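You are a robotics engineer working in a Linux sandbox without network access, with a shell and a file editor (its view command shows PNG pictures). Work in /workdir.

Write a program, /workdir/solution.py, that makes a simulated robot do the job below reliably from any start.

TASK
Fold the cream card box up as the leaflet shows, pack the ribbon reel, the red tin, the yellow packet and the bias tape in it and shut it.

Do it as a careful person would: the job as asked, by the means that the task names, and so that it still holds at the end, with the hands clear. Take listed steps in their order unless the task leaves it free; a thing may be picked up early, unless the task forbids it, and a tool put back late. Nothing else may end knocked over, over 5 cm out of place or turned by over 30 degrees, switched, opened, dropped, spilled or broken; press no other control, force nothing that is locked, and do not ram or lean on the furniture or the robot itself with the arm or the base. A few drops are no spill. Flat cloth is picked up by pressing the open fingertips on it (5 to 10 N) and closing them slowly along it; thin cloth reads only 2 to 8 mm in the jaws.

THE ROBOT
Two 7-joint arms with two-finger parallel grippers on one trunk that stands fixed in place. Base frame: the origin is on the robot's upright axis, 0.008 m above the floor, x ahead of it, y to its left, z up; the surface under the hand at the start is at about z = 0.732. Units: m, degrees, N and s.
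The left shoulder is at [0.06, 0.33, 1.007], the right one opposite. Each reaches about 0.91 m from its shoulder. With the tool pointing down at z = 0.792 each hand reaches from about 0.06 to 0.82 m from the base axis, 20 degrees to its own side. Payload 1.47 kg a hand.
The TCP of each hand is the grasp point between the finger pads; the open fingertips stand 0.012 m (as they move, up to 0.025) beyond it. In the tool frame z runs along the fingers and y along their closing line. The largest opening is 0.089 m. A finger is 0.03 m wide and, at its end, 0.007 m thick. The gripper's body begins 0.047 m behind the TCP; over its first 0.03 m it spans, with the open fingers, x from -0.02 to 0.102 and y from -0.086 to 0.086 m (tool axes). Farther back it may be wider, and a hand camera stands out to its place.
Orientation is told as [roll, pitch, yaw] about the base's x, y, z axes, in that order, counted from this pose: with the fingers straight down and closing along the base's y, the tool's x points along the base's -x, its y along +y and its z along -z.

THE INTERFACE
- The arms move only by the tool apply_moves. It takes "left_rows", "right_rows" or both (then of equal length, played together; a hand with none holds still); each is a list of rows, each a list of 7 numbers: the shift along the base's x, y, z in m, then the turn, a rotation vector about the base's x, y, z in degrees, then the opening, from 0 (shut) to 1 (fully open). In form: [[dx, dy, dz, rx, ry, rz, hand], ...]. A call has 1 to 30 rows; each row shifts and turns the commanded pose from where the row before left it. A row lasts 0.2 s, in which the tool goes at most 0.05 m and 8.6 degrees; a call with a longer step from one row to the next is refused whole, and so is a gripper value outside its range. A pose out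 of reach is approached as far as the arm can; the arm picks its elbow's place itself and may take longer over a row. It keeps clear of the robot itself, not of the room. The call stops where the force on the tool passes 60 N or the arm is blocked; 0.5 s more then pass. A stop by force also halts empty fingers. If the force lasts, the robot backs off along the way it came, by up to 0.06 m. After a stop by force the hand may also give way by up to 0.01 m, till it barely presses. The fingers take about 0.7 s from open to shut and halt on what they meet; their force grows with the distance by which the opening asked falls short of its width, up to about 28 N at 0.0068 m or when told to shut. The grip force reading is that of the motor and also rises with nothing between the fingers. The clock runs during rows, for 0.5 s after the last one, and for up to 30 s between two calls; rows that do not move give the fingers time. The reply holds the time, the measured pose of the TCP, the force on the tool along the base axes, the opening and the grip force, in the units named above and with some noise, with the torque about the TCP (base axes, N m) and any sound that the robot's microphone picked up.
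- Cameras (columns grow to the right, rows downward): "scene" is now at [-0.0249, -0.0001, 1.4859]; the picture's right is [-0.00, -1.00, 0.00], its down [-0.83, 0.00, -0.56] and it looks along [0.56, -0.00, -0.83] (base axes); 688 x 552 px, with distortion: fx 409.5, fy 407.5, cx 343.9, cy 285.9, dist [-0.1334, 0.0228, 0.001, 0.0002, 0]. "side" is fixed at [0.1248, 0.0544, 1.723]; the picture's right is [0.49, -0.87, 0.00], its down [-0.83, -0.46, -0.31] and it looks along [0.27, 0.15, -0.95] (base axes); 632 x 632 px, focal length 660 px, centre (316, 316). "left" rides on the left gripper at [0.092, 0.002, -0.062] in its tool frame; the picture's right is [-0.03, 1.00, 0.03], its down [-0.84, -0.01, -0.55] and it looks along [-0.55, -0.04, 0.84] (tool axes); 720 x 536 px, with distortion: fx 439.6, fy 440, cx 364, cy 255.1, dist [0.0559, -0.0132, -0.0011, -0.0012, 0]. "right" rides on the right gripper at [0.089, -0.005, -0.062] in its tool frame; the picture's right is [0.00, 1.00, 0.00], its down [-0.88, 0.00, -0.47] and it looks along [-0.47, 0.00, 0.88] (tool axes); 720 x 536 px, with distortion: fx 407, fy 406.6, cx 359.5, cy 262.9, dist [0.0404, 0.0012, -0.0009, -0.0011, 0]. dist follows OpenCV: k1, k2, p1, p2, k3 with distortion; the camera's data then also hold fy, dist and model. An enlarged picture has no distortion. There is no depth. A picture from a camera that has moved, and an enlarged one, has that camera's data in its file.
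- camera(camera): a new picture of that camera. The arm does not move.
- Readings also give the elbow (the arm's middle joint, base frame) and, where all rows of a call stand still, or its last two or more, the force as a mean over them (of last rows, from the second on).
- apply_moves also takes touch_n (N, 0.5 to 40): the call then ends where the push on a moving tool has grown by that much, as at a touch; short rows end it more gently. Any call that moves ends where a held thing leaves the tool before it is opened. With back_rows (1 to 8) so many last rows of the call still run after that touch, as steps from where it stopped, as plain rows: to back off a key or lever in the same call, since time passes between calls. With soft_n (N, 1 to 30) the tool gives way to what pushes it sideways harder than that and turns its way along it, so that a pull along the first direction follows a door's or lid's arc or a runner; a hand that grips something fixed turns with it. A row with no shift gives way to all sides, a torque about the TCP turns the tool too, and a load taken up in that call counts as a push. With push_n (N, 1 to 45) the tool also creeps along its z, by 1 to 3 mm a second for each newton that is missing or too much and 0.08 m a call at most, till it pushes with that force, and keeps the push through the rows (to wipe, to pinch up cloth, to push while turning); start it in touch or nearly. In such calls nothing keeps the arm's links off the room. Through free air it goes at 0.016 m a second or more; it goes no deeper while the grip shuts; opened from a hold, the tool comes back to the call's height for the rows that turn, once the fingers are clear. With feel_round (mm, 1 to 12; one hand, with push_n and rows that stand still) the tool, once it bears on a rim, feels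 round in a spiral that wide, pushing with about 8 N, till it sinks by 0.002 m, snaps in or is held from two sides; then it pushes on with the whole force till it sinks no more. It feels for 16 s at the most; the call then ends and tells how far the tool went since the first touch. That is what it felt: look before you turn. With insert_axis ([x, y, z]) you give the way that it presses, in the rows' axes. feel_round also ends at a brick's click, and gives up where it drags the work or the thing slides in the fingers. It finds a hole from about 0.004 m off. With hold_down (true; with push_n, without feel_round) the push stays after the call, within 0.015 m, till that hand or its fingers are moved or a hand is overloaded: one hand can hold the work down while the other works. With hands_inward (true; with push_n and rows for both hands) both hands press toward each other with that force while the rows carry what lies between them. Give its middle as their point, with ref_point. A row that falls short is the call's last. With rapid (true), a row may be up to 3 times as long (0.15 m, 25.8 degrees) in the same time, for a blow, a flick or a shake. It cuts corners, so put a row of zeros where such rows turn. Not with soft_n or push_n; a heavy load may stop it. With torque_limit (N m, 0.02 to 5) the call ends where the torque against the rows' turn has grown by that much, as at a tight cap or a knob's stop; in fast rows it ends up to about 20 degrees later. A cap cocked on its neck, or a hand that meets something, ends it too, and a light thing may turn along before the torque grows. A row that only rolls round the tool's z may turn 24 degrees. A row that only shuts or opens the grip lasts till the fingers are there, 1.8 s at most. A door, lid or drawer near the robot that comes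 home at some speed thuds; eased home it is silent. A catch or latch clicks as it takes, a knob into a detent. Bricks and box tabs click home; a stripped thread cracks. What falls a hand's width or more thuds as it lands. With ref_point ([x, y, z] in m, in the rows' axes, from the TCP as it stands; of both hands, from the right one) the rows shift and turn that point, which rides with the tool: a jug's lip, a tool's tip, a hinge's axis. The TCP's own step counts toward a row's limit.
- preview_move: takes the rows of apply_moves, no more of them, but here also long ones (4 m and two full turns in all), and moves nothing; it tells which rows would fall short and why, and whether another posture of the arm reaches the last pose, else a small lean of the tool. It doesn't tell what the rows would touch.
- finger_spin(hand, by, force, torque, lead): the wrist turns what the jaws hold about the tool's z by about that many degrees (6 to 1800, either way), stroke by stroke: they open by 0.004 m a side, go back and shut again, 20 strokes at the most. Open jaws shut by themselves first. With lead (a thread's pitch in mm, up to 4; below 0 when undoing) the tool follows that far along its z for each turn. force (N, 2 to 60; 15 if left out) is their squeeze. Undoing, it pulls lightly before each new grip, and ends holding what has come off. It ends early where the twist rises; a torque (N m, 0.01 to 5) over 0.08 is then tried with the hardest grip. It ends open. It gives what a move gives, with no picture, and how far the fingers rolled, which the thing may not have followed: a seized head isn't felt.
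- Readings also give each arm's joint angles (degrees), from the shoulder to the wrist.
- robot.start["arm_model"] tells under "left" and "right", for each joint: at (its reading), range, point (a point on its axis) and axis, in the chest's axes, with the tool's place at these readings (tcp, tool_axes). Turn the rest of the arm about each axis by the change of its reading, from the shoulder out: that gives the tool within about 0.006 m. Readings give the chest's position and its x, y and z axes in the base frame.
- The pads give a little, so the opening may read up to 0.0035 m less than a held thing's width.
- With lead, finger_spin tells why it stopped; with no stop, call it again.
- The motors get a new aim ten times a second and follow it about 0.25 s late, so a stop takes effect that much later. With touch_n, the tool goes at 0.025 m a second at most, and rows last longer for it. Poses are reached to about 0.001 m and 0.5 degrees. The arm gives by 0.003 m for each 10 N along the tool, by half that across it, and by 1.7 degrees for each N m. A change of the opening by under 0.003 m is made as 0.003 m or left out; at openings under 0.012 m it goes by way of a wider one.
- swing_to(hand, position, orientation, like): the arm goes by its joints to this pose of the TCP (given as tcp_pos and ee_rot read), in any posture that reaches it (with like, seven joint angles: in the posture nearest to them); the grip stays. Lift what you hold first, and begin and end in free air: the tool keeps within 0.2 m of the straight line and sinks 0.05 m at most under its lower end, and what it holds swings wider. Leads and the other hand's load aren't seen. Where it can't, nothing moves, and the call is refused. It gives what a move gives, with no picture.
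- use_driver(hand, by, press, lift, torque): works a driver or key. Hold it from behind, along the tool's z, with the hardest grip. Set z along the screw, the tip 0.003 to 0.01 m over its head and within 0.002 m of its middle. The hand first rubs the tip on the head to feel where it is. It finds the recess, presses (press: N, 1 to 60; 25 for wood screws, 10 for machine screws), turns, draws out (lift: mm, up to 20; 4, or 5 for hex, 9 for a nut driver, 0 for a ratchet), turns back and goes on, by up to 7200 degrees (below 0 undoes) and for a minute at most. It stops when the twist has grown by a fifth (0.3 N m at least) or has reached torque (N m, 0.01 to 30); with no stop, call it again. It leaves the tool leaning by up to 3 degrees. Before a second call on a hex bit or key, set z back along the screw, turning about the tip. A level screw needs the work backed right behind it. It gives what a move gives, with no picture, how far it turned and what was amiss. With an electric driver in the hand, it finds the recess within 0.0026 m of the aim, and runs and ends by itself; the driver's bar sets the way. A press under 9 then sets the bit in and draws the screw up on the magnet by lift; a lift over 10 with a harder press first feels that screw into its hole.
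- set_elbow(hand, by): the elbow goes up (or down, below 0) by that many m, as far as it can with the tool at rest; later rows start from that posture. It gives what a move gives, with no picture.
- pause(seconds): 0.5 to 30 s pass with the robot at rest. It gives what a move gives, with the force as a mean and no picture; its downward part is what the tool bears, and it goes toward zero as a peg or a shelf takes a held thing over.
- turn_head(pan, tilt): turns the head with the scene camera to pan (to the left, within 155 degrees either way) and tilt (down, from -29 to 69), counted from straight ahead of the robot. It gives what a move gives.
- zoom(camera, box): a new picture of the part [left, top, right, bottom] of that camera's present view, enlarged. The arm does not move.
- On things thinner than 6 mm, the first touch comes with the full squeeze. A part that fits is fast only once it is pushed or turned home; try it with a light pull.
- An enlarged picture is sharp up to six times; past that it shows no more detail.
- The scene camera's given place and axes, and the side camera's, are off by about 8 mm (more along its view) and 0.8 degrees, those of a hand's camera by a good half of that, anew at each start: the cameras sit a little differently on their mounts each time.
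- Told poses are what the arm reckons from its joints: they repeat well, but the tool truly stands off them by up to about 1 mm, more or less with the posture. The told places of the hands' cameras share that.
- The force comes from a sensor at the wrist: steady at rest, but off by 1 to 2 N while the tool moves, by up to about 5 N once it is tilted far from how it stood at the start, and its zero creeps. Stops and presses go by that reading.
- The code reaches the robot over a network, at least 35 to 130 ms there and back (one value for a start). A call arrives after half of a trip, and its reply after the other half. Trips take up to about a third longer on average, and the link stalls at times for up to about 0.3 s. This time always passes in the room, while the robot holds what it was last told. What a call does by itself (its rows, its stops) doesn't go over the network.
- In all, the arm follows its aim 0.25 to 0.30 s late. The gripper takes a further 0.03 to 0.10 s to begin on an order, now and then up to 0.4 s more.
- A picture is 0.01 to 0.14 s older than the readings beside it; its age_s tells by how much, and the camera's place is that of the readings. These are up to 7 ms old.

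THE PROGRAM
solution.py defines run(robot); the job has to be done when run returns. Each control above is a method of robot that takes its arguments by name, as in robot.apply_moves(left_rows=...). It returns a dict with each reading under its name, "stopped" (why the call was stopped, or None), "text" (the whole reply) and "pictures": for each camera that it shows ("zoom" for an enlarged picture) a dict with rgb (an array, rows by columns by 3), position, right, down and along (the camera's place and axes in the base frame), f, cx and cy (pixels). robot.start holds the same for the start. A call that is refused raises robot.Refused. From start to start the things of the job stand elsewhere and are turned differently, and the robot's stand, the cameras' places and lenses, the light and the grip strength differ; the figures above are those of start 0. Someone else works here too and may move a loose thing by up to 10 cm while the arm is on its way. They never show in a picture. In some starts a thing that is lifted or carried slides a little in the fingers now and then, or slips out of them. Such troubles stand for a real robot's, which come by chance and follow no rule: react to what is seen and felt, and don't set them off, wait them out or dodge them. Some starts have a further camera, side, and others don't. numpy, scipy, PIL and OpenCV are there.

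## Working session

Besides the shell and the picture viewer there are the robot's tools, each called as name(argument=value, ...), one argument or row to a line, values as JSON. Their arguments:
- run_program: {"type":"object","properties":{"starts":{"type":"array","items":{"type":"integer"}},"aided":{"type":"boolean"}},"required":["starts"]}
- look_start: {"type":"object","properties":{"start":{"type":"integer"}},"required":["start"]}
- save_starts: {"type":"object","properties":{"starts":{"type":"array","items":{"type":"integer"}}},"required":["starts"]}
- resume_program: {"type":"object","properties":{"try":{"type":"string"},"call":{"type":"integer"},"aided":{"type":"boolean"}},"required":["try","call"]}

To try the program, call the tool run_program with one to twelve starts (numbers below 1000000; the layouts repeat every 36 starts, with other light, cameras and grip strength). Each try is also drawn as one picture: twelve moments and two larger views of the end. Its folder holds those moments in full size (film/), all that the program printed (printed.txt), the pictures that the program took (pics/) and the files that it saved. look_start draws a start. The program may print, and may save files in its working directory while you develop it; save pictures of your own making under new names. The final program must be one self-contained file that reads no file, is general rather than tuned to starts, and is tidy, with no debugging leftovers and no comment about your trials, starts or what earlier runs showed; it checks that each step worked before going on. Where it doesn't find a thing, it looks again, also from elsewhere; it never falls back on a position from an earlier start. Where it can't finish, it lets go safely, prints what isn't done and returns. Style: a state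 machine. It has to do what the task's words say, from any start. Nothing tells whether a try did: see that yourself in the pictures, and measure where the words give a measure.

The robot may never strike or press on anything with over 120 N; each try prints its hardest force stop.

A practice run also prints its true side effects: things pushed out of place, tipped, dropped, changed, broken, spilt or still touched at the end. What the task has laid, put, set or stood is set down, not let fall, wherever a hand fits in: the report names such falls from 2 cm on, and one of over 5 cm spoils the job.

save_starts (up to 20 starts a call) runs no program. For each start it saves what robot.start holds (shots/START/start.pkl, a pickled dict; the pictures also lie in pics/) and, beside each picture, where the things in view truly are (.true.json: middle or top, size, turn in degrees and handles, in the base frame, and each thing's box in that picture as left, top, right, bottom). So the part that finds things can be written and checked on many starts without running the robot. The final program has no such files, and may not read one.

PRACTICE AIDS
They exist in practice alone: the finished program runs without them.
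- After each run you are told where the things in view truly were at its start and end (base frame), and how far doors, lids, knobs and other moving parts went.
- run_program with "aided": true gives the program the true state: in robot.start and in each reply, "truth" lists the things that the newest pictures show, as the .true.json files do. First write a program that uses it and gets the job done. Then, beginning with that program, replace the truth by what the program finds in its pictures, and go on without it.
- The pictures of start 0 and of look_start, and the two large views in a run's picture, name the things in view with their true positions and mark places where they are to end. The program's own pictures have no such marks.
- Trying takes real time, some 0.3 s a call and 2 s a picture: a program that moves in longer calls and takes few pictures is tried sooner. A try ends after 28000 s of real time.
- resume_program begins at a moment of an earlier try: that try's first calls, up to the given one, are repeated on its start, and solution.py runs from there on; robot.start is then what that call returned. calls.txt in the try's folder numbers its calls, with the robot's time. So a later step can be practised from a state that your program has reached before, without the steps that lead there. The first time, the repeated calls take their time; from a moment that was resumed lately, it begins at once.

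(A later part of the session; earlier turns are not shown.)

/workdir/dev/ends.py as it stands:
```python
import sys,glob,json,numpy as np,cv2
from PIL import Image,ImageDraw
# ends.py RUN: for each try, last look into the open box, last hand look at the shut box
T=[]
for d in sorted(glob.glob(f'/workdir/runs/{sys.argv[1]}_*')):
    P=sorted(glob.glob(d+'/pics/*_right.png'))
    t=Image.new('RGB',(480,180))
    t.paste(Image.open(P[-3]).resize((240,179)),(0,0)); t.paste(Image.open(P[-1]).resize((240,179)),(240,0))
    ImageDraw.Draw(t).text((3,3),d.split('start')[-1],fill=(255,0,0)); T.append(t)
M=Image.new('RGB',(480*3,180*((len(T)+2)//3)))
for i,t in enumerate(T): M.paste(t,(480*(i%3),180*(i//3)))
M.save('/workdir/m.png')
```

run_program(
  starts=[1204,1205,1206,1207,1208,1209,1210,1211,1212,1213,1214,1215],
)

```text
start 1204: the program ran to its end; ended at 863 s after 412 calls; force stops 0; side effects: none; picture: runs/195_start1204/film.png
truly, at the start (base frame, m): cream card box middle [0.6, 0.146, 0.744], turned -1.0 degrees; ribbon reel middle [0.738, -0.099, 0.752], turned -32.0 degrees; cream card box inside top [0.6, 0.147, 0.745], turned -1.0 degrees; red tin middle [0.524, -0.112, 0.751], turned 117.0 degrees; yellow packet middle [0.632, -0.101, 0.75], turned -152.0 degrees; bias tape middle [0.817, -0.009, 0.752], turned -76.0 degrees; cream card box left side middle [0.487, 0.148, 0.744], turned to -0.0 degrees (shut 90.0, open 0.0); cream card box left back ear middle [0.489, 0.256, 0.744], turned to 0.0 degrees (shut 90.0, open 0.0); cream card box left front ear middle [0.484, 0.041, 0.744], turned to -0.0 degrees (shut 90.0, open 0.0); cream card box inner wall middle [0.596, -0.022, 0.744], turned to -0.0 degrees (shut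 90.0, open 0.0); cream card box back wall middle [0.602, 0.254, 0.744], turned to -0.0 degrees (shut 90.0, open 0.0); cream card box front wall middle [0.597, 0.037, 0.744], turned to -0.0 degrees (shut 90.0, open 0.0); cream card box wall top middle [0.597, 0.008, 0.744], turned to -0.0 degrees (shut 90.0, open 0.0); cream card box left lid wing middle [0.502, 0.363, 0.744], turned to 0.0 degrees (shut 90.0, open 0.0); cream card box lid middle [0.605, 0.357, 0.744], turned to 0.0 degrees (shut 90.0, open 0.0); cream card box right side middle [0.713, 0.143, 0.744], turned to -0.0 degrees (shut 90.0, open 0.0)
truly, at the end (base frame, m): cream card box middle [0.542, -0.051, 0.744], turned 5.0 degrees; ribbon reel middle [0.57, -0.015, 0.755], turned -28.0 degrees; cream card box inside top [0.541, -0.05, 0.745], turned 5.0 degrees; red tin middle [0.504, -0.015, 0.754], turned 106.0 degrees; yellow packet middle [0.58, -0.079, 0.753], turned -85.0 degrees; bias tape middle [0.506, -0.081, 0.755], turned -85.0 degrees
truly, parts that move: cream card box left side turns from 90 (shut) to 0 (open) degrees: -0 at the start, -0 to 148.3 on the way, 89.4 at the end; cream card box left back ear turns from 90 (shut) to 0 (open) degrees: 0 at the start, -34 to 172 on the way, 89.4 at the end; cream card box left front ear turns from 90 (shut) to 0 (open) degrees: -0 at the start, -34.1 to 172 on the way, 89.6 at the end; cream card box inner wall turns from 90 (shut) to 0 (open) degrees: -0 at the start, -0 to 119.9 on the way, 94.9 at the end; cream card box back wall turns from 90 (shut) to 0 (open) degrees: -0 at the start, -0.1 to 90.5 on the way, 86.9 at the end; cream card box front wall turns from 90 (shut) to 0 (open) degrees: -0 at the start, -0 to 90.6 on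 the way, 89.5 at the end; cream card box wall top turns from 90 (shut) to 0 (open) degrees: -0 at the start, -0 to 86.7 on the way, 84.3 at the end; cream card box left lid wing turns from 90 (shut) to 0 (open) degrees: 0 at the start, -0.1 to 155.8 on the way, 91.1 at the end
The box is folded, packed and shut.

start 1205: the program ran to its end; ended at 805 s after 387 calls; force stops 1, the hardest at 60 N; side effects: none; picture: runs/195_start1205/film.png
truly, at the start (base frame, m): cream card box middle [0.554, 0.186, 0.734], turned -35.0 degrees; ribbon reel middle [0.333, -0.005, 0.742], turned -14.0 degrees; cream card box inside top [0.555, 0.188, 0.735], turned -35.0 degrees; red tin middle [0.5, -0.202, 0.742], turned -4.0 degrees; yellow packet middle [0.421, -0.118, 0.74], turned 154.0 degrees; bias tape middle [0.569, -0.137, 0.741], turned -57.0 degrees; cream card box left front ear middle [0.4, 0.163, 0.734], turned to -0.0 degrees (shut 90.0, open 0.0); cream card box left side middle [0.461, 0.251, 0.734], turned to -0.0 degrees (shut 90.0, open 0.0); cream card box front wall middle [0.492, 0.098, 0.734], turned to -0.0 degrees (shut 90.0, open 0.0); cream card box wall top middle [0.475, 0.073, 0.734], turned to -0.0 degrees (shut 90.0, open 0.0); cream card box inner wall middle [0.458, 0.049, 0.734], turned to -0.0 degrees (shut 90.0, open 0.0); cream card box left back ear middle [0.523, 0.339, 0.734], turned to 0.0 degrees (shut 90.0, open 0.0); cream card box back wall middle [0.616, 0.275, 0.734], turned to -0.0 degrees (shut 90.0, open 0.0); cream card box right front ear middle [0.585, 0.033, 0.734], turned to -0.0 degrees (shut 90.0, open 0.0); cream card box right side middle [0.647, 0.121, 0.734], turned to -0.0 degrees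 (shut 90.0, open 0.0); cream card box right back ear middle [0.708, 0.21, 0.734], turned to 0.0 degrees (shut 90.0, open 0.0)
truly, at the end (base frame, m): cream card box middle [0.452, 0.001, 0.734], turned -10.0 degrees; ribbon reel middle [0.49, 0.029, 0.745], turned -84.0 degrees; cream card box inside top [0.452, 0.003, 0.735], turned -10.0 degrees; red tin middle [0.423, 0.046, 0.745], turned -28.0 degrees; yellow packet middle [0.484, -0.035, 0.743], turned 80.0 degrees; bias tape middle [0.409, -0.018, 0.744], turned -99.0 degrees
truly, parts that move: cream card box left front ear turns from 90 (shut) to 0 (open) degrees: -0 at the start, -28.3 to 172 on the way, 89.6 at the end; cream card box left side turns from 90 (shut) to 0 (open) degrees: -0 at the start, -0.2 to 147 on the way, 89.7 at the end; cream card box front wall turns from 90 (shut) to 0 (open) degrees: -0 at the start, -0 to 90.6 on the way, 89.5 at the end; cream card box wall top turns from 90 (shut) to 0 (open) degrees: -0 at the start, -0 to 84.7 on the way, 81.6 at the end; cream card box inner wall turns from 90 (shut) to 0 (open) degrees: -0 at the start, -0 to 129.5 on the way, 97.6 at the end; cream card box left back ear turns from 90 (shut) to 0 (open) degrees: 0 at the start, -28.2 to 172 on the way, 89.4 at the end; cream card box back wall turns from 90 (shut) to 0 (open) degrees: -0 at the start, -0.1 to 90.5 on the way, 87.2 at the end; cream card box right front ear turns from 90 (shut) to 0 (open) degrees: -0 at the start, -32.9 to 172 on the way, 89.6 at the end
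Setback in folding in the back ears: the move was stopped: stopped in row 4 (right hand): the force on the tool passed its limit at 60 N (the readings are from after the stop); the commanded pose is now the measured one.
The box is folded, packed and shut.

start 1206: the program ran to its end; ended at 820 s after 377 calls; force stops 0; side effects: none; picture: runs/195_start1206/film.png
truly, at the start (base frame, m): cream card box middle [0.6, 0.151, 0.742], turned -55.0 degrees; ribbon reel middle [0.377, -0.12, 0.751], turned 32.0 degrees; cream card box inside top [0.602, 0.152, 0.744], turned -55.0 degrees; red tin middle [0.389, -0.033, 0.75], turned 97.0 degrees; yellow packet middle [0.511, -0.064, 0.749], turned 126.0 degrees; bias tape middle [0.501, -0.171, 0.75], turned -145.0 degrees; cream card box left front ear middle [0.447, 0.181, 0.742], turned to -0.0 degrees (shut 90.0, open 0.0); cream card box wall top middle [0.488, 0.071, 0.742], turned to -0.0 degrees (shut 90.0, open 0.0); cream card box front wall middle [0.512, 0.088, 0.742], turned to -0.0 degrees (shut 90.0, open 0.0); cream card box left side middle [0.535, 0.243, 0.742], turned to -0.0 degrees (shut 90.0, open 0.0); cream card box inner wall middle [0.464, 0.054, 0.742], turned to -0.0 degrees (shut 90.0, open 0.0); cream card box right front ear middle [0.578, -0.004, 0.742], turned to -0.0 degrees (shut 90.0, open 0.0); cream card box left back ear middle [0.622, 0.305, 0.742], turned to 0.0 degrees (shut 90.0, open 0.0); cream card box back wall middle [0.688, 0.214, 0.742], turned to -0.0 degrees (shut 90.0, open 0.0); cream card box right side middle [0.666, 0.059, 0.742], turned to -0.0 degrees (shut 90.0, open 0.0); cream card box right back ear middle [0.753, 0.121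, 0.742], turned to 0.0 degrees (shut 90.0, open 0.0)
truly, at the end (base frame, m): cream card box middle [0.541, -0.041, 0.742], turned 6.0 degrees; ribbon reel middle [0.569, -0.004, 0.754], turned 8.0 degrees; cream card box inside top [0.541, -0.04, 0.744], turned 6.0 degrees; red tin middle [0.502, -0.006, 0.753], turned 89.0 degrees; yellow packet middle [0.579, -0.067, 0.752], turned 96.0 degrees; bias tape middle [0.504, -0.072, 0.753], turned -84.0 degrees
truly, parts that move: cream card box left front ear turns from 90 (shut) to 0 (open) degrees: -0 at the start, -27.8 to 172 on the way, 89.6 at the end; cream card box wall top turns from 90 (shut) to 0 (open) degrees: -0 at the start, -0 to 87.5 on the way, 84.7 at the end; cream card box front wall turns from 90 (shut) to 0 (open) degrees: -0 at the start, -0 to 90.7 on the way, 89.5 at the end; cream card box left side turns from 90 (shut) to 0 (open) degrees: -0 at the start, -0.1 to 146.2 on the way, 89.4 at the end; cream card box inner wall turns from 90 (shut) to 0 (open) degrees: -0 at the start, -0 to 124.8 on the way, 94.4 at the end; cream card box right front ear turns from 90 (shut) to 0 (open) degrees: -0 at the start, -31.7 to 172 on the way, 89.6 at the end; cream card box left back ear turns from 90 (shut) to 0 (open) degrees: 0 at the start, -27.7 to 171.6 on the way, 89.9 at the end; cream card box back wall turns from 90 (shut) to 0 (open) degrees: -0 at the start, -0.1 to 90.5 on the way, 87.2 at the end
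The box is folded, packed and shut.

start 1207: the program ran to its end; ended at 704 s after 338 calls; force stops 0; side effects: none; picture: runs/195_start1207/film.png
truly, at the start (base frame, m): cream card box middle [0.439, 0.161, 0.742], turned 6.0 degrees; ribbon reel middle [0.43, -0.151, 0.751], turned 91.0 degrees; cream card box inside top [0.439, 0.163, 0.744], turned 6.0 degrees; red tin middle [0.376, -0.062, 0.75], turned -77.0 degrees; yellow packet middle [0.511, -0.095, 0.75], turned -133.0 degrees; bias tape middle [0.622, -0.059, 0.75], turned -65.0 degrees; cream card box back wall middle [0.428, 0.269, 0.742], turned to -0.0 degrees (shut 90.0, open 0.0); cream card box right back ear middle [0.541, 0.28, 0.742], turned to 0.0 degrees (shut 90.0, open 0.0); cream card box right side middle [0.552, 0.173, 0.742], turned to -0.0 degrees (shut 90.0, open 0.0); cream card box left back ear middle [0.316, 0.257, 0.742], turned to 0.0 degrees (shut 90.0, open 0.0); cream card box lid middle [0.418, 0.371, 0.742], turned to 0.0 degrees (shut 90.0, open 0.0); cream card box left side middle [0.327, 0.15, 0.742], turned to -0.0 degrees (shut 90.0, open 0.0); cream card box right lid wing middle [0.519, 0.385, 0.742], turned to 0.0 degrees (shut 90.0, open 0.0); cream card box front wall middle [0.451, 0.053, 0.742], turned to -0.0 degrees (shut 90.0, open 0.0); cream card box right front ear middle [0.563, 0.066, 0.742], turned to -0.0 degrees (shut 90.0, open 0.0); cream card box left lid wing middle [0.316, 0.364, 0.742], turned to 0.0 degrees (shut 90.0, open 0.0)
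truly, at the end (base frame, m): cream card box middle [0.457, 0.052, 0.742], turned 15.0 degrees; ribbon reel middle [0.48, 0.09, 0.754], turned 77.0 degrees; cream card box inside top [0.457, 0.054, 0.744], turned 15.0 degrees; red tin middle [0.414, 0.08, 0.753], turned -91.0 degrees; yellow packet middle [0.502, 0.032, 0.753], turned 106.0 degrees; bias tape middle [0.427, 0.017, 0.753], turned -74.0 degrees; cream card box left back ear middle [0.382, 0.113, 0.769], turned to 89.5 degrees (shut 90.0, open 0.0); cream card box back wall middle [0.436, 0.132, 0.769], turned to 87.7 degrees (shut 90.0, open 0.0)
truly, parts that move: cream card box back wall turns from 90 (shut) to 0 (open) degrees: -0 at the start, -0.1 to 90.5 on the way, 87.7 at the end; cream card box right back ear turns from 90 (shut) to 0 (open) degrees: 0 at the start, -44.3 to 172 on the way, 89.5 at the end; cream card box right side turns from 90 (shut) to 0 (open) degrees: -0 at the start, -0 to 150.9 on the way, 90.1 at the end; cream card box left back ear turns from 90 (shut) to 0 (open) degrees: 0 at the start, -47.2 to 172 on the way, 89.5 at the end; cream card box lid turns from 90 (shut) to 0 (open) degrees: 0 at the start, 0 to 93 on the way, 93 at the end; cream card box left side turns from 90 (shut) to 0 (open) degrees: -0 at the start, -0 to 151.5 on the way, 90.8 at the end; cream card box right lid wing turns from 90 (shut) to 0 (open) degrees: 0 at the start, 0 to 156.1 on the way, 91.2 at the end; cream card box front wall turns from 90 (shut) to 0 (open) degrees: -0 at the start, -0 to 90.7 on the way, 89.5 at the end
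The box is folded, packed and shut.

start 1208: the program ran to its end; ended at 800 s after 385 calls; force stops 0; side effects: none; picture: runs/195_start1208/film.png
truly, at the start (base frame, m): cream card box middle [0.55, 0.173, 0.745], turned -7.0 degrees; ribbon reel middle [0.604, -0.174, 0.753], turned 110.0 degrees; cream card box inside top [0.55, 0.174, 0.746], turned -7.0 degrees; red tin middle [0.394, 0.034, 0.753], turned 7.0 degrees; yellow packet middle [0.524, -0.072, 0.752], turned -93.0 degrees; bias tape middle [0.42, -0.171, 0.752], turned -68.0 degrees; cream card box left side middle [0.438, 0.186, 0.745], turned to -0.0 degrees (shut 90.0, open 0.0); cream card box left front ear middle [0.425, 0.079, 0.745], turned to -0.0 degrees (shut 90.0, open 0.0); cream card box left back ear middle [0.451, 0.293, 0.745], turned to 0.0 degrees (shut 90.0, open 0.0); cream card box front wall middle [0.537, 0.065, 0.745], turned to -0.0 degrees (shut 90.0, open 0.0); cream card box wall top middle [0.534, 0.035, 0.745], turned to -0.0 degrees (shut 90.0, open 0.0); cream card box back wall middle [0.563, 0.28, 0.745], turned to -0.0 degrees (shut 90.0, open 0.0); cream card box inner wall middle [0.53, 0.006, 0.745], turned to -0.0 degrees (shut 90.0, open 0.0); cream card box right side middle [0.662, 0.159, 0.745], turned to -0.0 degrees (shut 90.0, open 0.0); cream card box left lid wing middle [0.474, 0.398, 0.745], turned to 0.0 degrees (shut 90.0, open 0.0); cream card box right front ear middle [0.649, 0.052, 0.745], turned to -0.0 degrees (shut 90.0, open 0.0)
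truly, at the end (base frame, m): cream card box middle [0.442, 0.038, 0.745], turned 5.0 degrees; ribbon reel middle [0.471, 0.073, 0.756], turned 100.0 degrees; cream card box inside top [0.442, 0.04, 0.746], turned 5.0 degrees; red tin middle [0.404, 0.075, 0.756], turned -4.0 degrees; yellow packet middle [0.481, 0.012, 0.755], turned -85.0 degrees; bias tape middle [0.404, 0.011, 0.755], turned -85.0 degrees; cream card box left back ear middle [0.379, 0.112, 0.772], turned to 89.5 degrees (shut 90.0, open 0.0)
truly, parts that move: cream card box left side turns from 90 (shut) to 0 (open) degrees: -0 at the start, -0 to 149.5 on the way, 89.5 at the end; cream card box left front ear turns from 90 (shut) to 0 (open) degrees: -0 at the start, -39.4 to 172 on the way, 89.6 at the end; cream card box left back ear turns from 90 (shut) to 0 (open) degrees: 0 at the start, -39.3 to 172 on the way, 89.5 at the end; cream card box front wall turns from 90 (shut) to 0 (open) degrees: -0 at the start, -0 to 90.6 on the way, 89.5 at the end; cream card box wall top turns from 90 (shut) to 0 (open) degrees: -0 at the start, -0 to 83.1 on the way, 80.3 at the end; cream card box back wall turns from 90 (shut) to 0 (open) degrees: -0 at the start, -0.1 to 90.5 on the way, 86.9 at the end; cream card box inner wall turns from 90 (shut) to 0 (open) degrees: -0 at the start, -0 to 134.7 on the way, 98.8 at the end; cream card box right side turns from 90 (shut) to 0 (open) degrees: -0 at the start, -0 to 147.5 on the way, 90.2 at the end
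Setback in laying the blank within reach: the yellow packet is not in the fingers.
The box is folded, packed and shut.

start 1209: the program ran to its end; ended at 776 s after 360 calls; force stops 0; side effects: none; picture: runs/195_start1209/film.png
truly, at the start (base frame, m): cream card box middle [0.576, 0.167, 0.738], turned 8.0 degrees; ribbon reel middle [0.377, -0.109, 0.746], turned -82.0 degrees; cream card box inside top [0.576, 0.168, 0.74], turned 8.0 degrees; red tin middle [0.591, -0.174, 0.745], turned -18.0 degrees; yellow packet middle [0.375, 0.031, 0.744], turned -92.0 degrees; bias tape middle [0.446, -0.031, 0.746], turned 94.0 degrees; cream card box left back ear middle [0.45, 0.258, 0.738], turned to 0.0 degrees (shut 90.0, open 0.0); cream card box left side middle [0.464, 0.152, 0.738], turned to -0.0 degrees (shut 90.0, open 0.0); cream card box left lid wing middle [0.446, 0.366, 0.738], turned to 0.0 degrees (shut 90.0, open 0.0); cream card box left front ear middle [0.478, 0.045, 0.738], turned to -0.0 degrees (shut 90.0, open 0.0); cream card box back wall middle [0.562, 0.274, 0.738], turned to -0.0 degrees (shut 90.0, open 0.0); cream card box inner wall middle [0.598, 0.0, 0.738], turned to -0.0 degrees (shut 90.0, open 0.0); cream card box wall top middle [0.595, 0.03, 0.738], turned to -0.0 degrees (shut 90.0, open 0.0); cream card box lid middle [0.548, 0.376, 0.738], turned to -0.0 degrees (shut 90.0, open 0.0); cream card box front wall middle [0.591, 0.059, 0.738], turned to -0.0 degrees (shut 90.0, open 0.0); cream card box right back ear middle [0.674, 0.288, 0.738], turned to 0.0 degrees (shut 90.0, open 0.0)
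truly, at the end (base frame, m): cream card box middle [0.515, -0.022, 0.738], turned 5.0 degrees; ribbon reel middle [0.542, 0.015, 0.749], turned -46.0 degrees; cream card box inside top [0.515, -0.02, 0.74], turned 5.0 degrees; red tin middle [0.474, 0.013, 0.748], turned -27.0 degrees; yellow packet middle [0.553, -0.048, 0.747], turned -84.0 degrees; bias tape middle [0.478, -0.05, 0.749], turned 95.0 degrees
truly, parts that move: cream card box left back ear turns from 90 (shut) to 0 (open) degrees: 0 at the start, -27.9 to 172 on the way, 89.4 at the end; cream card box left side turns from 90 (shut) to 0 (open) degrees: -0 at the start, -0 to 146.9 on the way, 89.5 at the end; cream card box left lid wing turns from 90 (shut) to 0 (open) degrees: 0 at the start, 0 to 154.3 on the way, 91.3 at the end; cream card box left front ear turns from 90 (shut) to 0 (open) degrees: -0 at the start, -27.9 to 172 on the way, 89.6 at the end; cream card box back wall turns from 90 (shut) to 0 (open) degrees: -0 at the start, -0.1 to 90.5 on the way, 87.3 at the end; cream card box inner wall turns from 90 (shut) to 0 (open) degrees: -0 at the start, -0 to 112.1 on the way, 92.8 at the end; cream card box wall top turns from 90 (shut) to 0 (open) degrees: -0 at the start, -0 to 88.2 on the way, 86.4 at the end; cream card box lid turns from 90 (shut) to 0 (open) degrees: -0 at the start, -0 to 93.4 on the way, 93.4 at the end
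The box is folded, packed and shut.

start 1210: the program ran to its end; ended at 687 s after 317 calls; force stops 0; side effects: none; picture: runs/195_start1210/film.png
truly, at the start (base frame, m): cream card box middle [0.445, 0.124, 0.734], turned -7.0 degrees; ribbon reel middle [0.332, -0.173, 0.742], turned -69.0 degrees; cream card box inside top [0.445, 0.126, 0.736], turned -7.0 degrees; red tin middle [0.593, -0.119, 0.741], turned 35.0 degrees; yellow packet middle [0.392, -0.145, 0.741], turned -53.0 degrees; bias tape middle [0.491, -0.148, 0.741], turned -74.0 degrees; cream card box back wall middle [0.457, 0.231, 0.734], turned to -0.0 degrees (shut 90.0, open 0.0); cream card box left side middle [0.332, 0.137, 0.734], turned to -0.0 degrees (shut 90.0, open 0.0); cream card box right side middle [0.557, 0.111, 0.734], turned to -0.0 degrees (shut 90.0, open 0.0); cream card box front wall middle [0.432, 0.016, 0.734], turned to -0.0 degrees (shut 90.0, open 0.0); cream card box wall top middle [0.429, -0.013, 0.734], turned to -0.0 degrees (shut 90.0, open 0.0); cream card box left back ear middle [0.345, 0.244, 0.734], turned to 0.0 degrees (shut 90.0, open 0.0); cream card box right back ear middle [0.569, 0.218, 0.734], turned to 0.0 degrees (shut 90.0, open 0.0); cream card box left front ear middle [0.32, 0.03, 0.734], turned to -0.0 degrees (shut 90.0, open 0.0); cream card box right front ear middle [0.545, 0.004, 0.734], turned to -0.0 degrees (shut 90.0, open 0.0); cream card box inner wall middle [0.426, -0.043, 0.734], turned to -0.0 degrees (shut 90.0, open 0.0)
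truly, at the end (base frame, m): cream card box middle [0.445, 0.041, 0.734], turned 5.0 degrees; ribbon reel middle [0.473, 0.076, 0.745], turned -139.0 degrees; cream card box inside top [0.445, 0.043, 0.736], turned 5.0 degrees; red tin middle [0.407, 0.074, 0.744], turned 26.0 degrees; yellow packet middle [0.484, 0.012, 0.744], turned -85.0 degrees; bias tape middle [0.409, 0.01, 0.744], turned -85.0 degrees
truly, parts that move: cream card box back wall turns from 90 (shut) to 0 (open) degrees: -0 at the start, -0.1 to 90.5 on the way, 87.1 at the end; cream card box left side turns from 90 (shut) to 0 (open) degrees: -0 at the start, -0 to 147.1 on the way, 89.8 at the end; cream card box right side turns from 90 (shut) to 0 (open) degrees: -0 at the start, -0 to 148.8 on the way, 89.8 at the end; cream card box front wall turns from 90 (shut) to 0 (open) degrees: -0 at the start, -0 to 90.6 on the way, 89.5 at the end; cream card box wall top turns from 90 (shut) to 0 (open) degrees: -0 at the start, -0 to 87.6 on the way, 84.7 at the end; cream card box left back ear turns from 90 (shut) to 0 (open) degrees: 0 at the start, -28.6 to 172 on the way, 89.4 at the end; cream card box right back ear turns from 90 (shut) to 0 (open) degrees: 0 at the start, -36 to 172 on the way, 89.4 at the end; cream card box left front ear turns from 90 (shut) to 0 (open) degrees: -0 at the start, -28.7 to 172 on the way, 89.6 at the end
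The box is folded, packed and shut.

start 1211: the program ran to its end; ended at 714 s after 345 calls; force stops 0; side effects: none; picture: runs/195_start1211/film.png
truly, at the start (base frame, m): cream card box middle [0.485, 0.16, 0.75], turned -13.0 degrees; ribbon reel middle [0.304, -0.022, 0.758], turned 5.0 degrees; cream card box inside top [0.485, 0.162, 0.752], turned -13.0 degrees; red tin middle [0.402, -0.086, 0.758], turned -107.0 degrees; yellow packet middle [0.536, -0.078, 0.757], turned 168.0 degrees; bias tape middle [0.442, -0.169, 0.758], turned 171.0 degrees; cream card box left side middle [0.375, 0.186, 0.75], turned to -0.0 degrees (shut 90.0, open 0.0); cream card box left back ear middle [0.4, 0.291, 0.75], turned to 0.0 degrees (shut 90.0, open 0.0); cream card box left front ear middle [0.35, 0.081, 0.75], turned to -0.0 degrees (shut 90.0, open 0.0); cream card box back wall middle [0.51, 0.265, 0.75], turned to -0.0 degrees (shut 90.0, open 0.0); cream card box front wall middle [0.46, 0.055, 0.75], turned to -0.0 degrees (shut 90.0, open 0.0); cream card box wall top middle [0.453, 0.026, 0.75], turned to -0.0 degrees (shut 90.0, open 0.0); cream card box right side middle [0.595, 0.134, 0.75], turned to -0.0 degrees (shut 90.0, open 0.0); cream card box inner wall middle [0.446, -0.003, 0.75], turned to -0.0 degrees (shut 90.0, open 0.0); cream card box right back ear middle [0.62, 0.239, 0.75], turned to 0.0 degrees (shut 90.0, open 0.0); cream card box right front ear middle [0.57, 0.029, 0.75], turned to -0.0 degrees (shut 90.0, open 0.0)
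truly, at the end (base frame, m): cream card box middle [0.496, 0.043, 0.75], turned 20.0 degrees; ribbon reel middle [0.516, 0.084, 0.761], turned -20.0 degrees; cream card box inside top [0.495, 0.045, 0.752], turned 20.0 degrees; red tin middle [0.448, 0.067, 0.761], turned -87.0 degrees; yellow packet middle [0.541, 0.025, 0.76], turned 110.0 degrees; bias tape middle [0.467, 0.003, 0.761], turned 111.0 degrees
truly, parts that move: cream card box left side turns from 90 (shut) to 0 (open) degrees: -0 at the start, -0 to 147.5 on the way, 89.4 at the end; cream card box left back ear turns from 90 (shut) to 0 (open) degrees: 0 at the start, -30.8 to 172 on the way, 89.6 at the end; cream card box left front ear turns from 90 (shut) to 0 (open) degrees: -0 at the start, -30.8 to 172 on the way, 89.6 at the end; cream card box back wall turns from 90 (shut) to 0 (open) degrees: -0 at the start, -0.1 to 90.5 on the way, 87.2 at the end; cream card box front wall turns from 90 (shut) to 0 (open) degrees: -0 at the start, -0 to 90.6 on the way, 89.5 at the end; cream card box wall top turns from 90 (shut) to 0 (open) degrees: -0 at the start, -0 to 86.8 on the way, 83.6 at the end; cream card box right side turns from 90 (shut) to 0 (open) degrees: -0 at the start, -0 to 149.7 on the way, 89.7 at the end; cream card box inner wall turns from 90 (shut) to 0 (open) degrees: -0 at the start, -0 to 126.6 on the way, 95.6 at the end
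The box is folded, packed and shut.

start 1212: the program ran to its end; ended at 746 s after 349 calls; force stops 0; side effects: none; picture: runs/195_start1212/film.png
truly, at the start (base frame, m): cream card box middle [0.599, 0.17, 0.746], turned 14.0 degrees; ribbon reel middle [0.69, -0.125, 0.754], turned -166.0 degrees; cream card box inside top [0.598, 0.171, 0.747], turned 14.0 degrees; red tin middle [0.441, -0.14, 0.753], turned 10.0 degrees; yellow packet middle [0.577, -0.081, 0.752], turned -14.0 degrees; bias tape middle [0.555, -0.148, 0.753], turned -104.0 degrees; cream card box left side middle [0.489, 0.142, 0.746], turned to -0.0 degrees (shut 90.0, open 0.0); cream card box left back ear middle [0.463, 0.246, 0.746], turned to 0.0 degrees (shut 90.0, open 0.0); cream card box left front ear middle [0.516, 0.037, 0.746], turned to -0.0 degrees (shut 90.0, open 0.0); cream card box back wall middle [0.572, 0.275, 0.746], turned to -0.0 degrees (shut 90.0, open 0.0); cream card box front wall middle [0.626, 0.065, 0.746], turned to -0.0 degrees (shut 90.0, open 0.0); cream card box left lid wing middle [0.446, 0.352, 0.746], turned to 0.0 degrees (shut 90.0, open 0.0); cream card box wall top middle [0.633, 0.036, 0.746], turned to -0.0 degrees (shut 90.0, open 0.0); cream card box inner wall middle [0.641, 0.008, 0.746], turned to -0.0 degrees (shut 90.0, open 0.0); cream card box lid middle [0.546, 0.374, 0.746], turned to -0.0 degrees (shut 90.0, open 0.0); cream card box right side middle [0.708, 0.198, 0.746], turned to -0.0 degrees (shut 90.0, open 0.0)
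truly, at the end (base frame, m): cream card box middle [0.476, 0.011, 0.746], turned -1.0 degrees; ribbon reel middle [0.51, 0.041, 0.757], turned 178.0 degrees; cream card box inside top [0.476, 0.013, 0.747], turned -1.0 degrees; red tin middle [0.442, 0.05, 0.756], turned -20.0 degrees; yellow packet middle [0.512, -0.022, 0.755], turned -91.0 degrees; bias tape middle [0.437, -0.015, 0.756], turned -91.0 degrees
truly, parts that move: cream card box left side turns from 90 (shut) to 0 (open) degrees: -0 at the start, -0 to 146.8 on the way, 89.4 at the end; cream card box left back ear turns from 90 (shut) to 0 (open) degrees: 0 at the start, -27.9 to 172 on the way, 89.4 at the end; cream card box left front ear turns from 90 (shut) to 0 (open) degrees: -0 at the start, -27.9 to 172 on the way, 89.6 at the end; cream card box back wall turns from 90 (shut) to 0 (open) degrees: -0 at the start, -0.1 to 90.5 on the way, 87.2 at the end; cream card box front wall turns from 90 (shut) to 0 (open) degrees: -0 at the start, -0 to 90.7 on the way, 89.5 at the end; cream card box left lid wing turns from 90 (shut) to 0 (open) degrees: 0 at the start, -0.5 to 153.9 on the way, 91 at the end; cream card box wall top turns from 90 (shut) to 0 (open) degrees: -0 at the start, -0 to 86.8 on the way, 84.3 at the end; cream card box inner wall turns from 90 (shut) to 0 (open) degrees: -0 at the start, -0.1 to 119.7 on the way, 94.9 at the end
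The box is folded, packed and shut.

start 1213: the program ran to its end; ended at 792 s after 379 calls; force stops 0; side effects: none; picture: runs/195_start1213/film.png
truly, at the start (base frame, m): cream card box middle [0.482, 0.165, 0.732], turned 35.0 degrees; ribbon reel middle [0.433, -0.058, 0.74], turned -30.0 degrees; cream card box inside top [0.481, 0.167, 0.733], turned 35.0 degrees; red tin middle [0.654, -0.01, 0.74], turned 158.0 degrees; yellow packet middle [0.646, -0.14, 0.739], turned -105.0 degrees; bias tape middle [0.549, -0.07, 0.74], turned -50.0 degrees; cream card box back wall middle [0.419, 0.253, 0.732], turned to -0.0 degrees (shut 90.0, open 0.0); cream card box left side middle [0.39, 0.1, 0.732], turned to -0.0 degrees (shut 90.0, open 0.0); cream card box left back ear middle [0.328, 0.187, 0.732], turned to 0.0 degrees (shut 90.0, open 0.0); cream card box right side middle [0.574, 0.231, 0.732], turned to -0.0 degrees (shut 90.0, open 0.0); cream card box front wall middle [0.545, 0.077, 0.732], turned to -0.0 degrees (shut 90.0, open 0.0); cream card box right back ear middle [0.512, 0.318, 0.732], turned to 0.0 degrees (shut 90.0, open 0.0); cream card box lid middle [0.36, 0.337, 0.732], turned to -0.0 degrees (shut 90.0, open 0.0); cream card box left front ear middle [0.452, 0.012, 0.732], turned to -0.0 degrees (shut 90.0, open 0.0); cream card box left lid wing middle [0.274, 0.281, 0.732], turned to 0.0 degrees (shut 90.0, open 0.0); cream card box wall top middle [0.562, 0.052, 0.732], turned to -0.0 degrees (shut 90.0, open 0.0)
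truly, at the end (base frame, m): cream card box middle [0.481, 0.009, 0.732], turned 5.0 degrees; ribbon reel middle [0.509, 0.044, 0.743], turned -57.0 degrees; cream card box inside top [0.481, 0.011, 0.733], turned 5.0 degrees; red tin middle [0.442, 0.044, 0.743], turned 134.0 degrees; yellow packet middle [0.522, -0.017, 0.742], turned -85.0 degrees; bias tape middle [0.443, -0.02, 0.743], turned -85.0 degrees
truly, parts that move: cream card box back wall turns from 90 (shut) to 0 (open) degrees: -0 at the start, -0.1 to 90.6 on the way, 86.9 at the end; cream card box left side turns from 90 (shut) to 0 (open) degrees: -0 at the start, -0 to 149.1 on the way, 89.4 at the end; cream card box left back ear turns from 90 (shut) to 0 (open) degrees: 0 at the start, -37.7 to 172 on the way, 89.4 at the end; cream card box right side turns from 90 (shut) to 0 (open) degrees: -0 at the start, -0 to 147.8 on the way, 89.4 at the end; cream card box front wall turns from 90 (shut) to 0 (open) degrees: -0 at the start, -0 to 90.6 on the way, 89.5 at the end; cream card box right back ear turns from 90 (shut) to 0 (open) degrees: 0 at the start, -31.7 to 172 on the way, 89.4 at the end; cream card box lid turns from 90 (shut) to 0 (open) degrees: -0 at the start, -0 to 93.1 on the way, 93.1 at the end; cream card box left front ear turns from 90 (shut) to 0 (open) degrees: -0 at the start, -37.8 to 172 on the way, 89.6 at the end
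The box is folded, packed and shut.

start 1214: the program ran to its end; ended at 832 s after 377 calls; force stops 0; side effects: none; picture: runs/195_start1214/film.png
truly, at the start (base frame, m): cream card box middle [0.54, 0.165, 0.741], turned -4.0 degrees; ribbon reel middle [0.541, -0.118, 0.75], turned 85.0 degrees; cream card box inside top [0.54, 0.166, 0.742], turned -4.0 degrees; red tin middle [0.773, -0.149, 0.749], turned 110.0 degrees; yellow packet middle [0.65, -0.126, 0.749], turned -8.0 degrees; bias tape middle [0.649, -0.03, 0.749], turned -177.0 degrees; cream card box left side middle [0.427, 0.173, 0.741], turned to -0.0 degrees (shut 90.0, open 0.0); cream card box left front ear middle [0.419, 0.065, 0.741], turned to -0.0 degrees (shut 90.0, open 0.0); cream card box inner wall middle [0.528, -0.002, 0.741], turned to -0.0 degrees (shut 90.0, open 0.0); cream card box front wall middle [0.532, 0.057, 0.741], turned to -0.0 degrees (shut 90.0, open 0.0); cream card box wall top middle [0.53, 0.027, 0.741], turned to -0.0 degrees (shut 90.0, open 0.0); cream card box left back ear middle [0.435, 0.28, 0.741], turned to 0.0 degrees (shut 90.0, open 0.0); cream card box back wall middle [0.548, 0.273, 0.741], turned to -0.0 degrees (shut 90.0, open 0.0); cream card box right side middle [0.653, 0.157, 0.741], turned to -0.0 degrees (shut 90.0, open 0.0); cream card box right front ear middle [0.645, 0.049, 0.741], turned to -0.0 degrees (shut 90.0, open 0.0); cream card box left lid wing middle [0.453, 0.386, 0.741], turned to 0.0 degrees (shut 90.0, open 0.0)
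truly, at the end (base frame, m): cream card box middle [0.496, 0.02, 0.741], turned 10.0 degrees; ribbon reel middle [0.519, 0.056, 0.753], turned 65.0 degrees; cream card box inside top [0.496, 0.021, 0.742], turned 10.0 degrees; red tin middle [0.454, 0.052, 0.752], turned 107.0 degrees; yellow packet middle [0.537, -0.006, 0.752], turned -80.0 degrees; bias tape middle [0.461, -0.014, 0.752], turned 100.0 degrees
truly, parts that move: cream card box left side turns from 90 (shut) to 0 (open) degrees: -0 at the start, -0 to 148.1 on the way, 89.5 at the end; cream card box left front ear turns from 90 (shut) to 0 (open) degrees: -0 at the start, -33.4 to 172 on the way, 89.6 at the end; cream card box inner wall turns from 90 (shut) to 0 (open) degrees: -0 at the start, -0 to 113 on the way, 92.5 at the end; cream card box front wall turns from 90 (shut) to 0 (open) degrees: -0 at the start, -0 to 90.6 on the way, 89.5 at the end; cream card box wall top turns from 90 (shut) to 0 (open) degrees: -0 at the start, -0 to 88.7 on the way, 86.7 at the end; cream card box left back ear turns from 90 (shut) to 0 (open) degrees: 0 at the start, -33.3 to 170.9 on the way, 92.7 at the end; cream card box back wall turns from 90 (shut) to 0 (open) degrees: -0 at the start, -0.1 to 90.7 on the way, 87.5 at the end; cream card box right side turns from 90 (shut) to 0 (open) degrees: -0 at the start, -0 to 148.6 on the way, 89.2 at the end
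The box is folded, packed and shut.

start 1215: the program ran to its end; ended at 802 s after 371 calls; force stops 0; side effects: none; picture: runs/195_start1215/film.png
truly, at the start (base frame, m): cream card box middle [0.526, 0.139, 0.747], turned -79.0 degrees; ribbon reel middle [0.297, -0.032, 0.756], turned -136.0 degrees; cream card box inside top [0.527, 0.139, 0.749], turned -79.0 degrees; red tin middle [0.526, -0.181, 0.755], turned 161.0 degrees; yellow packet middle [0.474, -0.099, 0.755], turned -106.0 degrees; bias tape middle [0.375, -0.055, 0.755], turned -168.0 degrees; cream card box left front ear middle [0.398, 0.229, 0.747], turned to -0.0 degrees (shut 90.0, open 0.0); cream card box left side middle [0.504, 0.25, 0.747], turned to -0.0 degrees (shut 90.0, open 0.0); cream card box front wall middle [0.42, 0.118, 0.747], turned to -0.0 degrees (shut 90.0, open 0.0); cream card box wall top middle [0.39, 0.112, 0.747], turned to -0.0 degrees (shut 90.0, open 0.0); cream card box inner wall middle [0.361, 0.106, 0.747], turned to -0.0 degrees (shut 90.0, open 0.0); cream card box right front ear middle [0.442, 0.007, 0.747], turned to -0.0 degrees (shut 90.0, open 0.0); cream card box left back ear middle [0.609, 0.27, 0.747], turned to 0.0 degrees (shut 90.0, open 0.0); cream card box right side middle [0.548, 0.028, 0.747], turned to -0.0 degrees (shut 90.0, open 0.0); cream card box back wall middle [0.632, 0.16, 0.747], turned to -0.0 degrees (shut 90.0, open 0.0); cream card box right back ear middle [0.653, 0.049, 0.747], turned to 0.0 degrees (shut 90.0, open 0.0)
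truly, at the end (base frame, m): cream card box middle [0.52, -0.031, 0.747], turned 5.0 degrees; ribbon reel middle [0.547, 0.004, 0.759], turned -176.0 degrees; cream card box inside top [0.52, -0.029, 0.749], turned 5.0 degrees; red tin middle [0.482, 0.005, 0.758], turned 151.0 degrees; yellow packet middle [0.561, -0.058, 0.758], turned -85.0 degrees; bias tape middle [0.483, -0.06, 0.758], turned 95.0 degrees
truly, parts that move: cream card box left front ear turns from 90 (shut) to 0 (open) degrees: -0 at the start, -43.9 to 172 on the way, 89.6 at the end; cream card box left side turns from 90 (shut) to 0 (open) degrees: -0 at the start, -0.1 to 150.6 on the way, 90.1 at the end; cream card box front wall turns from 90 (shut) to 0 (open) degrees: -0 at the start, -0 to 90.7 on the way, 89.5 at the end; cream card box wall top turns from 90 (shut) to 0 (open) degrees: -0 at the start, -0 to 85.1 on the way, 81.2 at the end; cream card box inner wall turns from 90 (shut) to 0 (open) degrees: -0 at the start, -0 to 128.5 on the way, 98 at the end; cream card box right front ear turns from 90 (shut) to 0 (open) degrees: -0 at the start, -32.4 to 172 on the way, 89.6 at the end; cream card box left back ear turns from 90 (shut) to 0 (open) degrees: 0 at the start, -43.8 to 172 on the way, 89.4 at the end; cream card box right side turns from 90 (shut) to 0 (open) degrees: -0 at the start, -0 to 147.9 on the way, 89.5 at the end
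The box is folded, packed and shut.
```

```bash
cd /workdir && python3 dev/ends.py 195; grep -n "def back_ears" -B2 -A75 src/f_job.py; grep -n -i "force\|stop" runs/195_start1205/calls.txt | head -20
```

```text
280-        return State.BACK_EARS
281-
282:    def back_ears(self):
283-        if RIGHT not in self.seats:
284-            self.pin(RIGHT, -30, 29, watch=130)
285-        self.fold_ears(LEFT, BACK)
286-        self.withdraw(RIGHT, -200)
287-        return State.FRONT_EARS
288-
289-    def front_ears(self):
290-        self.hold_for_front()
291-        self.fold_ears(RIGHT, FRONT)
292-        return State.FRONT_WALL
293-
294-    def fold_ears(self, hand, sv):
295-        for su in (FAR, NEAR):
296-            if self.bench.folds.get(("ear", su, sv), 0) < 80:
297-                self.fold_ear(hand, su, sv)
298-                self.bench.check_fold(("ear", su, sv), 80, hand, 130 * sv)
299-
300-    def hold_for_front(self):
301-        if LEFT not in self.seats:
302-            self.pin(LEFT, 45, 20, watch=-130)
303-
304-    def front_wall(self):
305-        """Raise the front wall; it is too long to pry, so its last panel is pried first."""
306-        self.hold_for_front()
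307-        outward = heading(-90)
308-        pad = Tip(self.box, 0, OPEN, 3 * outward, OPEN / 2)
309-
310-        def at(radius, angle, drop):
311-            return pad.at((0, -81.5 - radius * cos(angle), radius * sin(angle) - drop))
312-
313-        self.pry(RIGHT, pad, 138 * outward, outward, 54.2, 56)
314-        self.bench.folds["inner"] = 20
315-        self.arms.move(RIGHT, [at(116, 0, -2)] * 2 + [at(103, a, 12) for a in range(10, 81, 5)], settle=2)
316-        loaded = self.force(RIGHT)
317-        self.arms.move(RIGHT, [at(116, a, 0) for a in (60, 45, 30)], settle=2)
318-        if (loaded - self.force(RIGHT)) @ (cos(30) * outward + sin(30) * UP) < 0.7:
319-            raise Setback("the front wall did not come up")
320-        self.bench.folds.update(front=25, rim=3)
321-        return State.INNER_WALL
322-
323-    def inner_wall(self):
324-        self.hold_for_front()
325-        if self.bench.folds["inner"] < 45:
326-            self.roll_wall()
327-            self.latch_wall(NEAR)
328-        elif self.arms.clicks < TABS:
329-            self.roll_wall_again()
330-            self.latch_wall(FAR)
331-        self.withdraw(LEFT, 200)
332-        return State.PLACE_TRAY
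333-
334-    def low_finger(self, v, height, push=0, press=0, side=NEAR):
335-        """Pose of the open right hand, canted to one side so that its other finger clears the walls."""
336-        finger = Tip(self.box, 9 * side - 90, OPEN, 32 * heading(90 - 81 * side), -48 * side)
337-        return self.against(RIGHT, finger.at((8 * side, v, height)), (0, push, press))
338-
339-    def roll_wall(self):
340-        """Push the front wall upright, fold its rim, and roll its inner part down behind the ears."""
341-        def rolling(edge, rim, inner, lever):
342-            """The fingertip's back or front edge on the inner wall, with the creases at these angles."""
343-            slope, force = rim + inner, CREASE_TORQUE / (lever + 5)
344-            return self.low_finger(-81.5 + 6.7 * sin(rim) + lever * sin(slope) - 1.5 * cos(slope) - 15 * edge,
345-                                   56.6 + 6.7 * cos(rim) + lever * cos(slope) + 1.5 * sin(slope),
346-                                   -force * cos(slope - 15), force * sin(slope - 15))
347-
348-        self.travel(RIGHT, self.low_finger(-220, 28))
349-        self.arms.move(RIGHT, [self.low_finger(-98 - 90 * cos(a), 3 + 90 * sin(a)) for a in range(20, 71, 10)]
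350-                       + [self.low_finger(-98, 84)] + [rolling(BACK, a, 48, 16) for a in (15, 25, 35)],
351-                       pace=10, settle=2)
352-        if np.linalg.norm(self.force(RIGHT)) < 1.5:
353-            raise Setback("the finger missed the wall")
354-        self.bench.folds.update(front=45, rim=10, inner=25)
355-        self.arms.move(RIGHT, [rolling(BACK, 38, 52, 16), rolling(FRONT, 40, 52, 14)]
356-                       + [rolling(FRONT, *step) for step in np.linspace((42, 58, 43), (50, 116, 40), 7)], pace=4)
357-        self.bench.folds.update(front=51, rim=30, inner=66)
```

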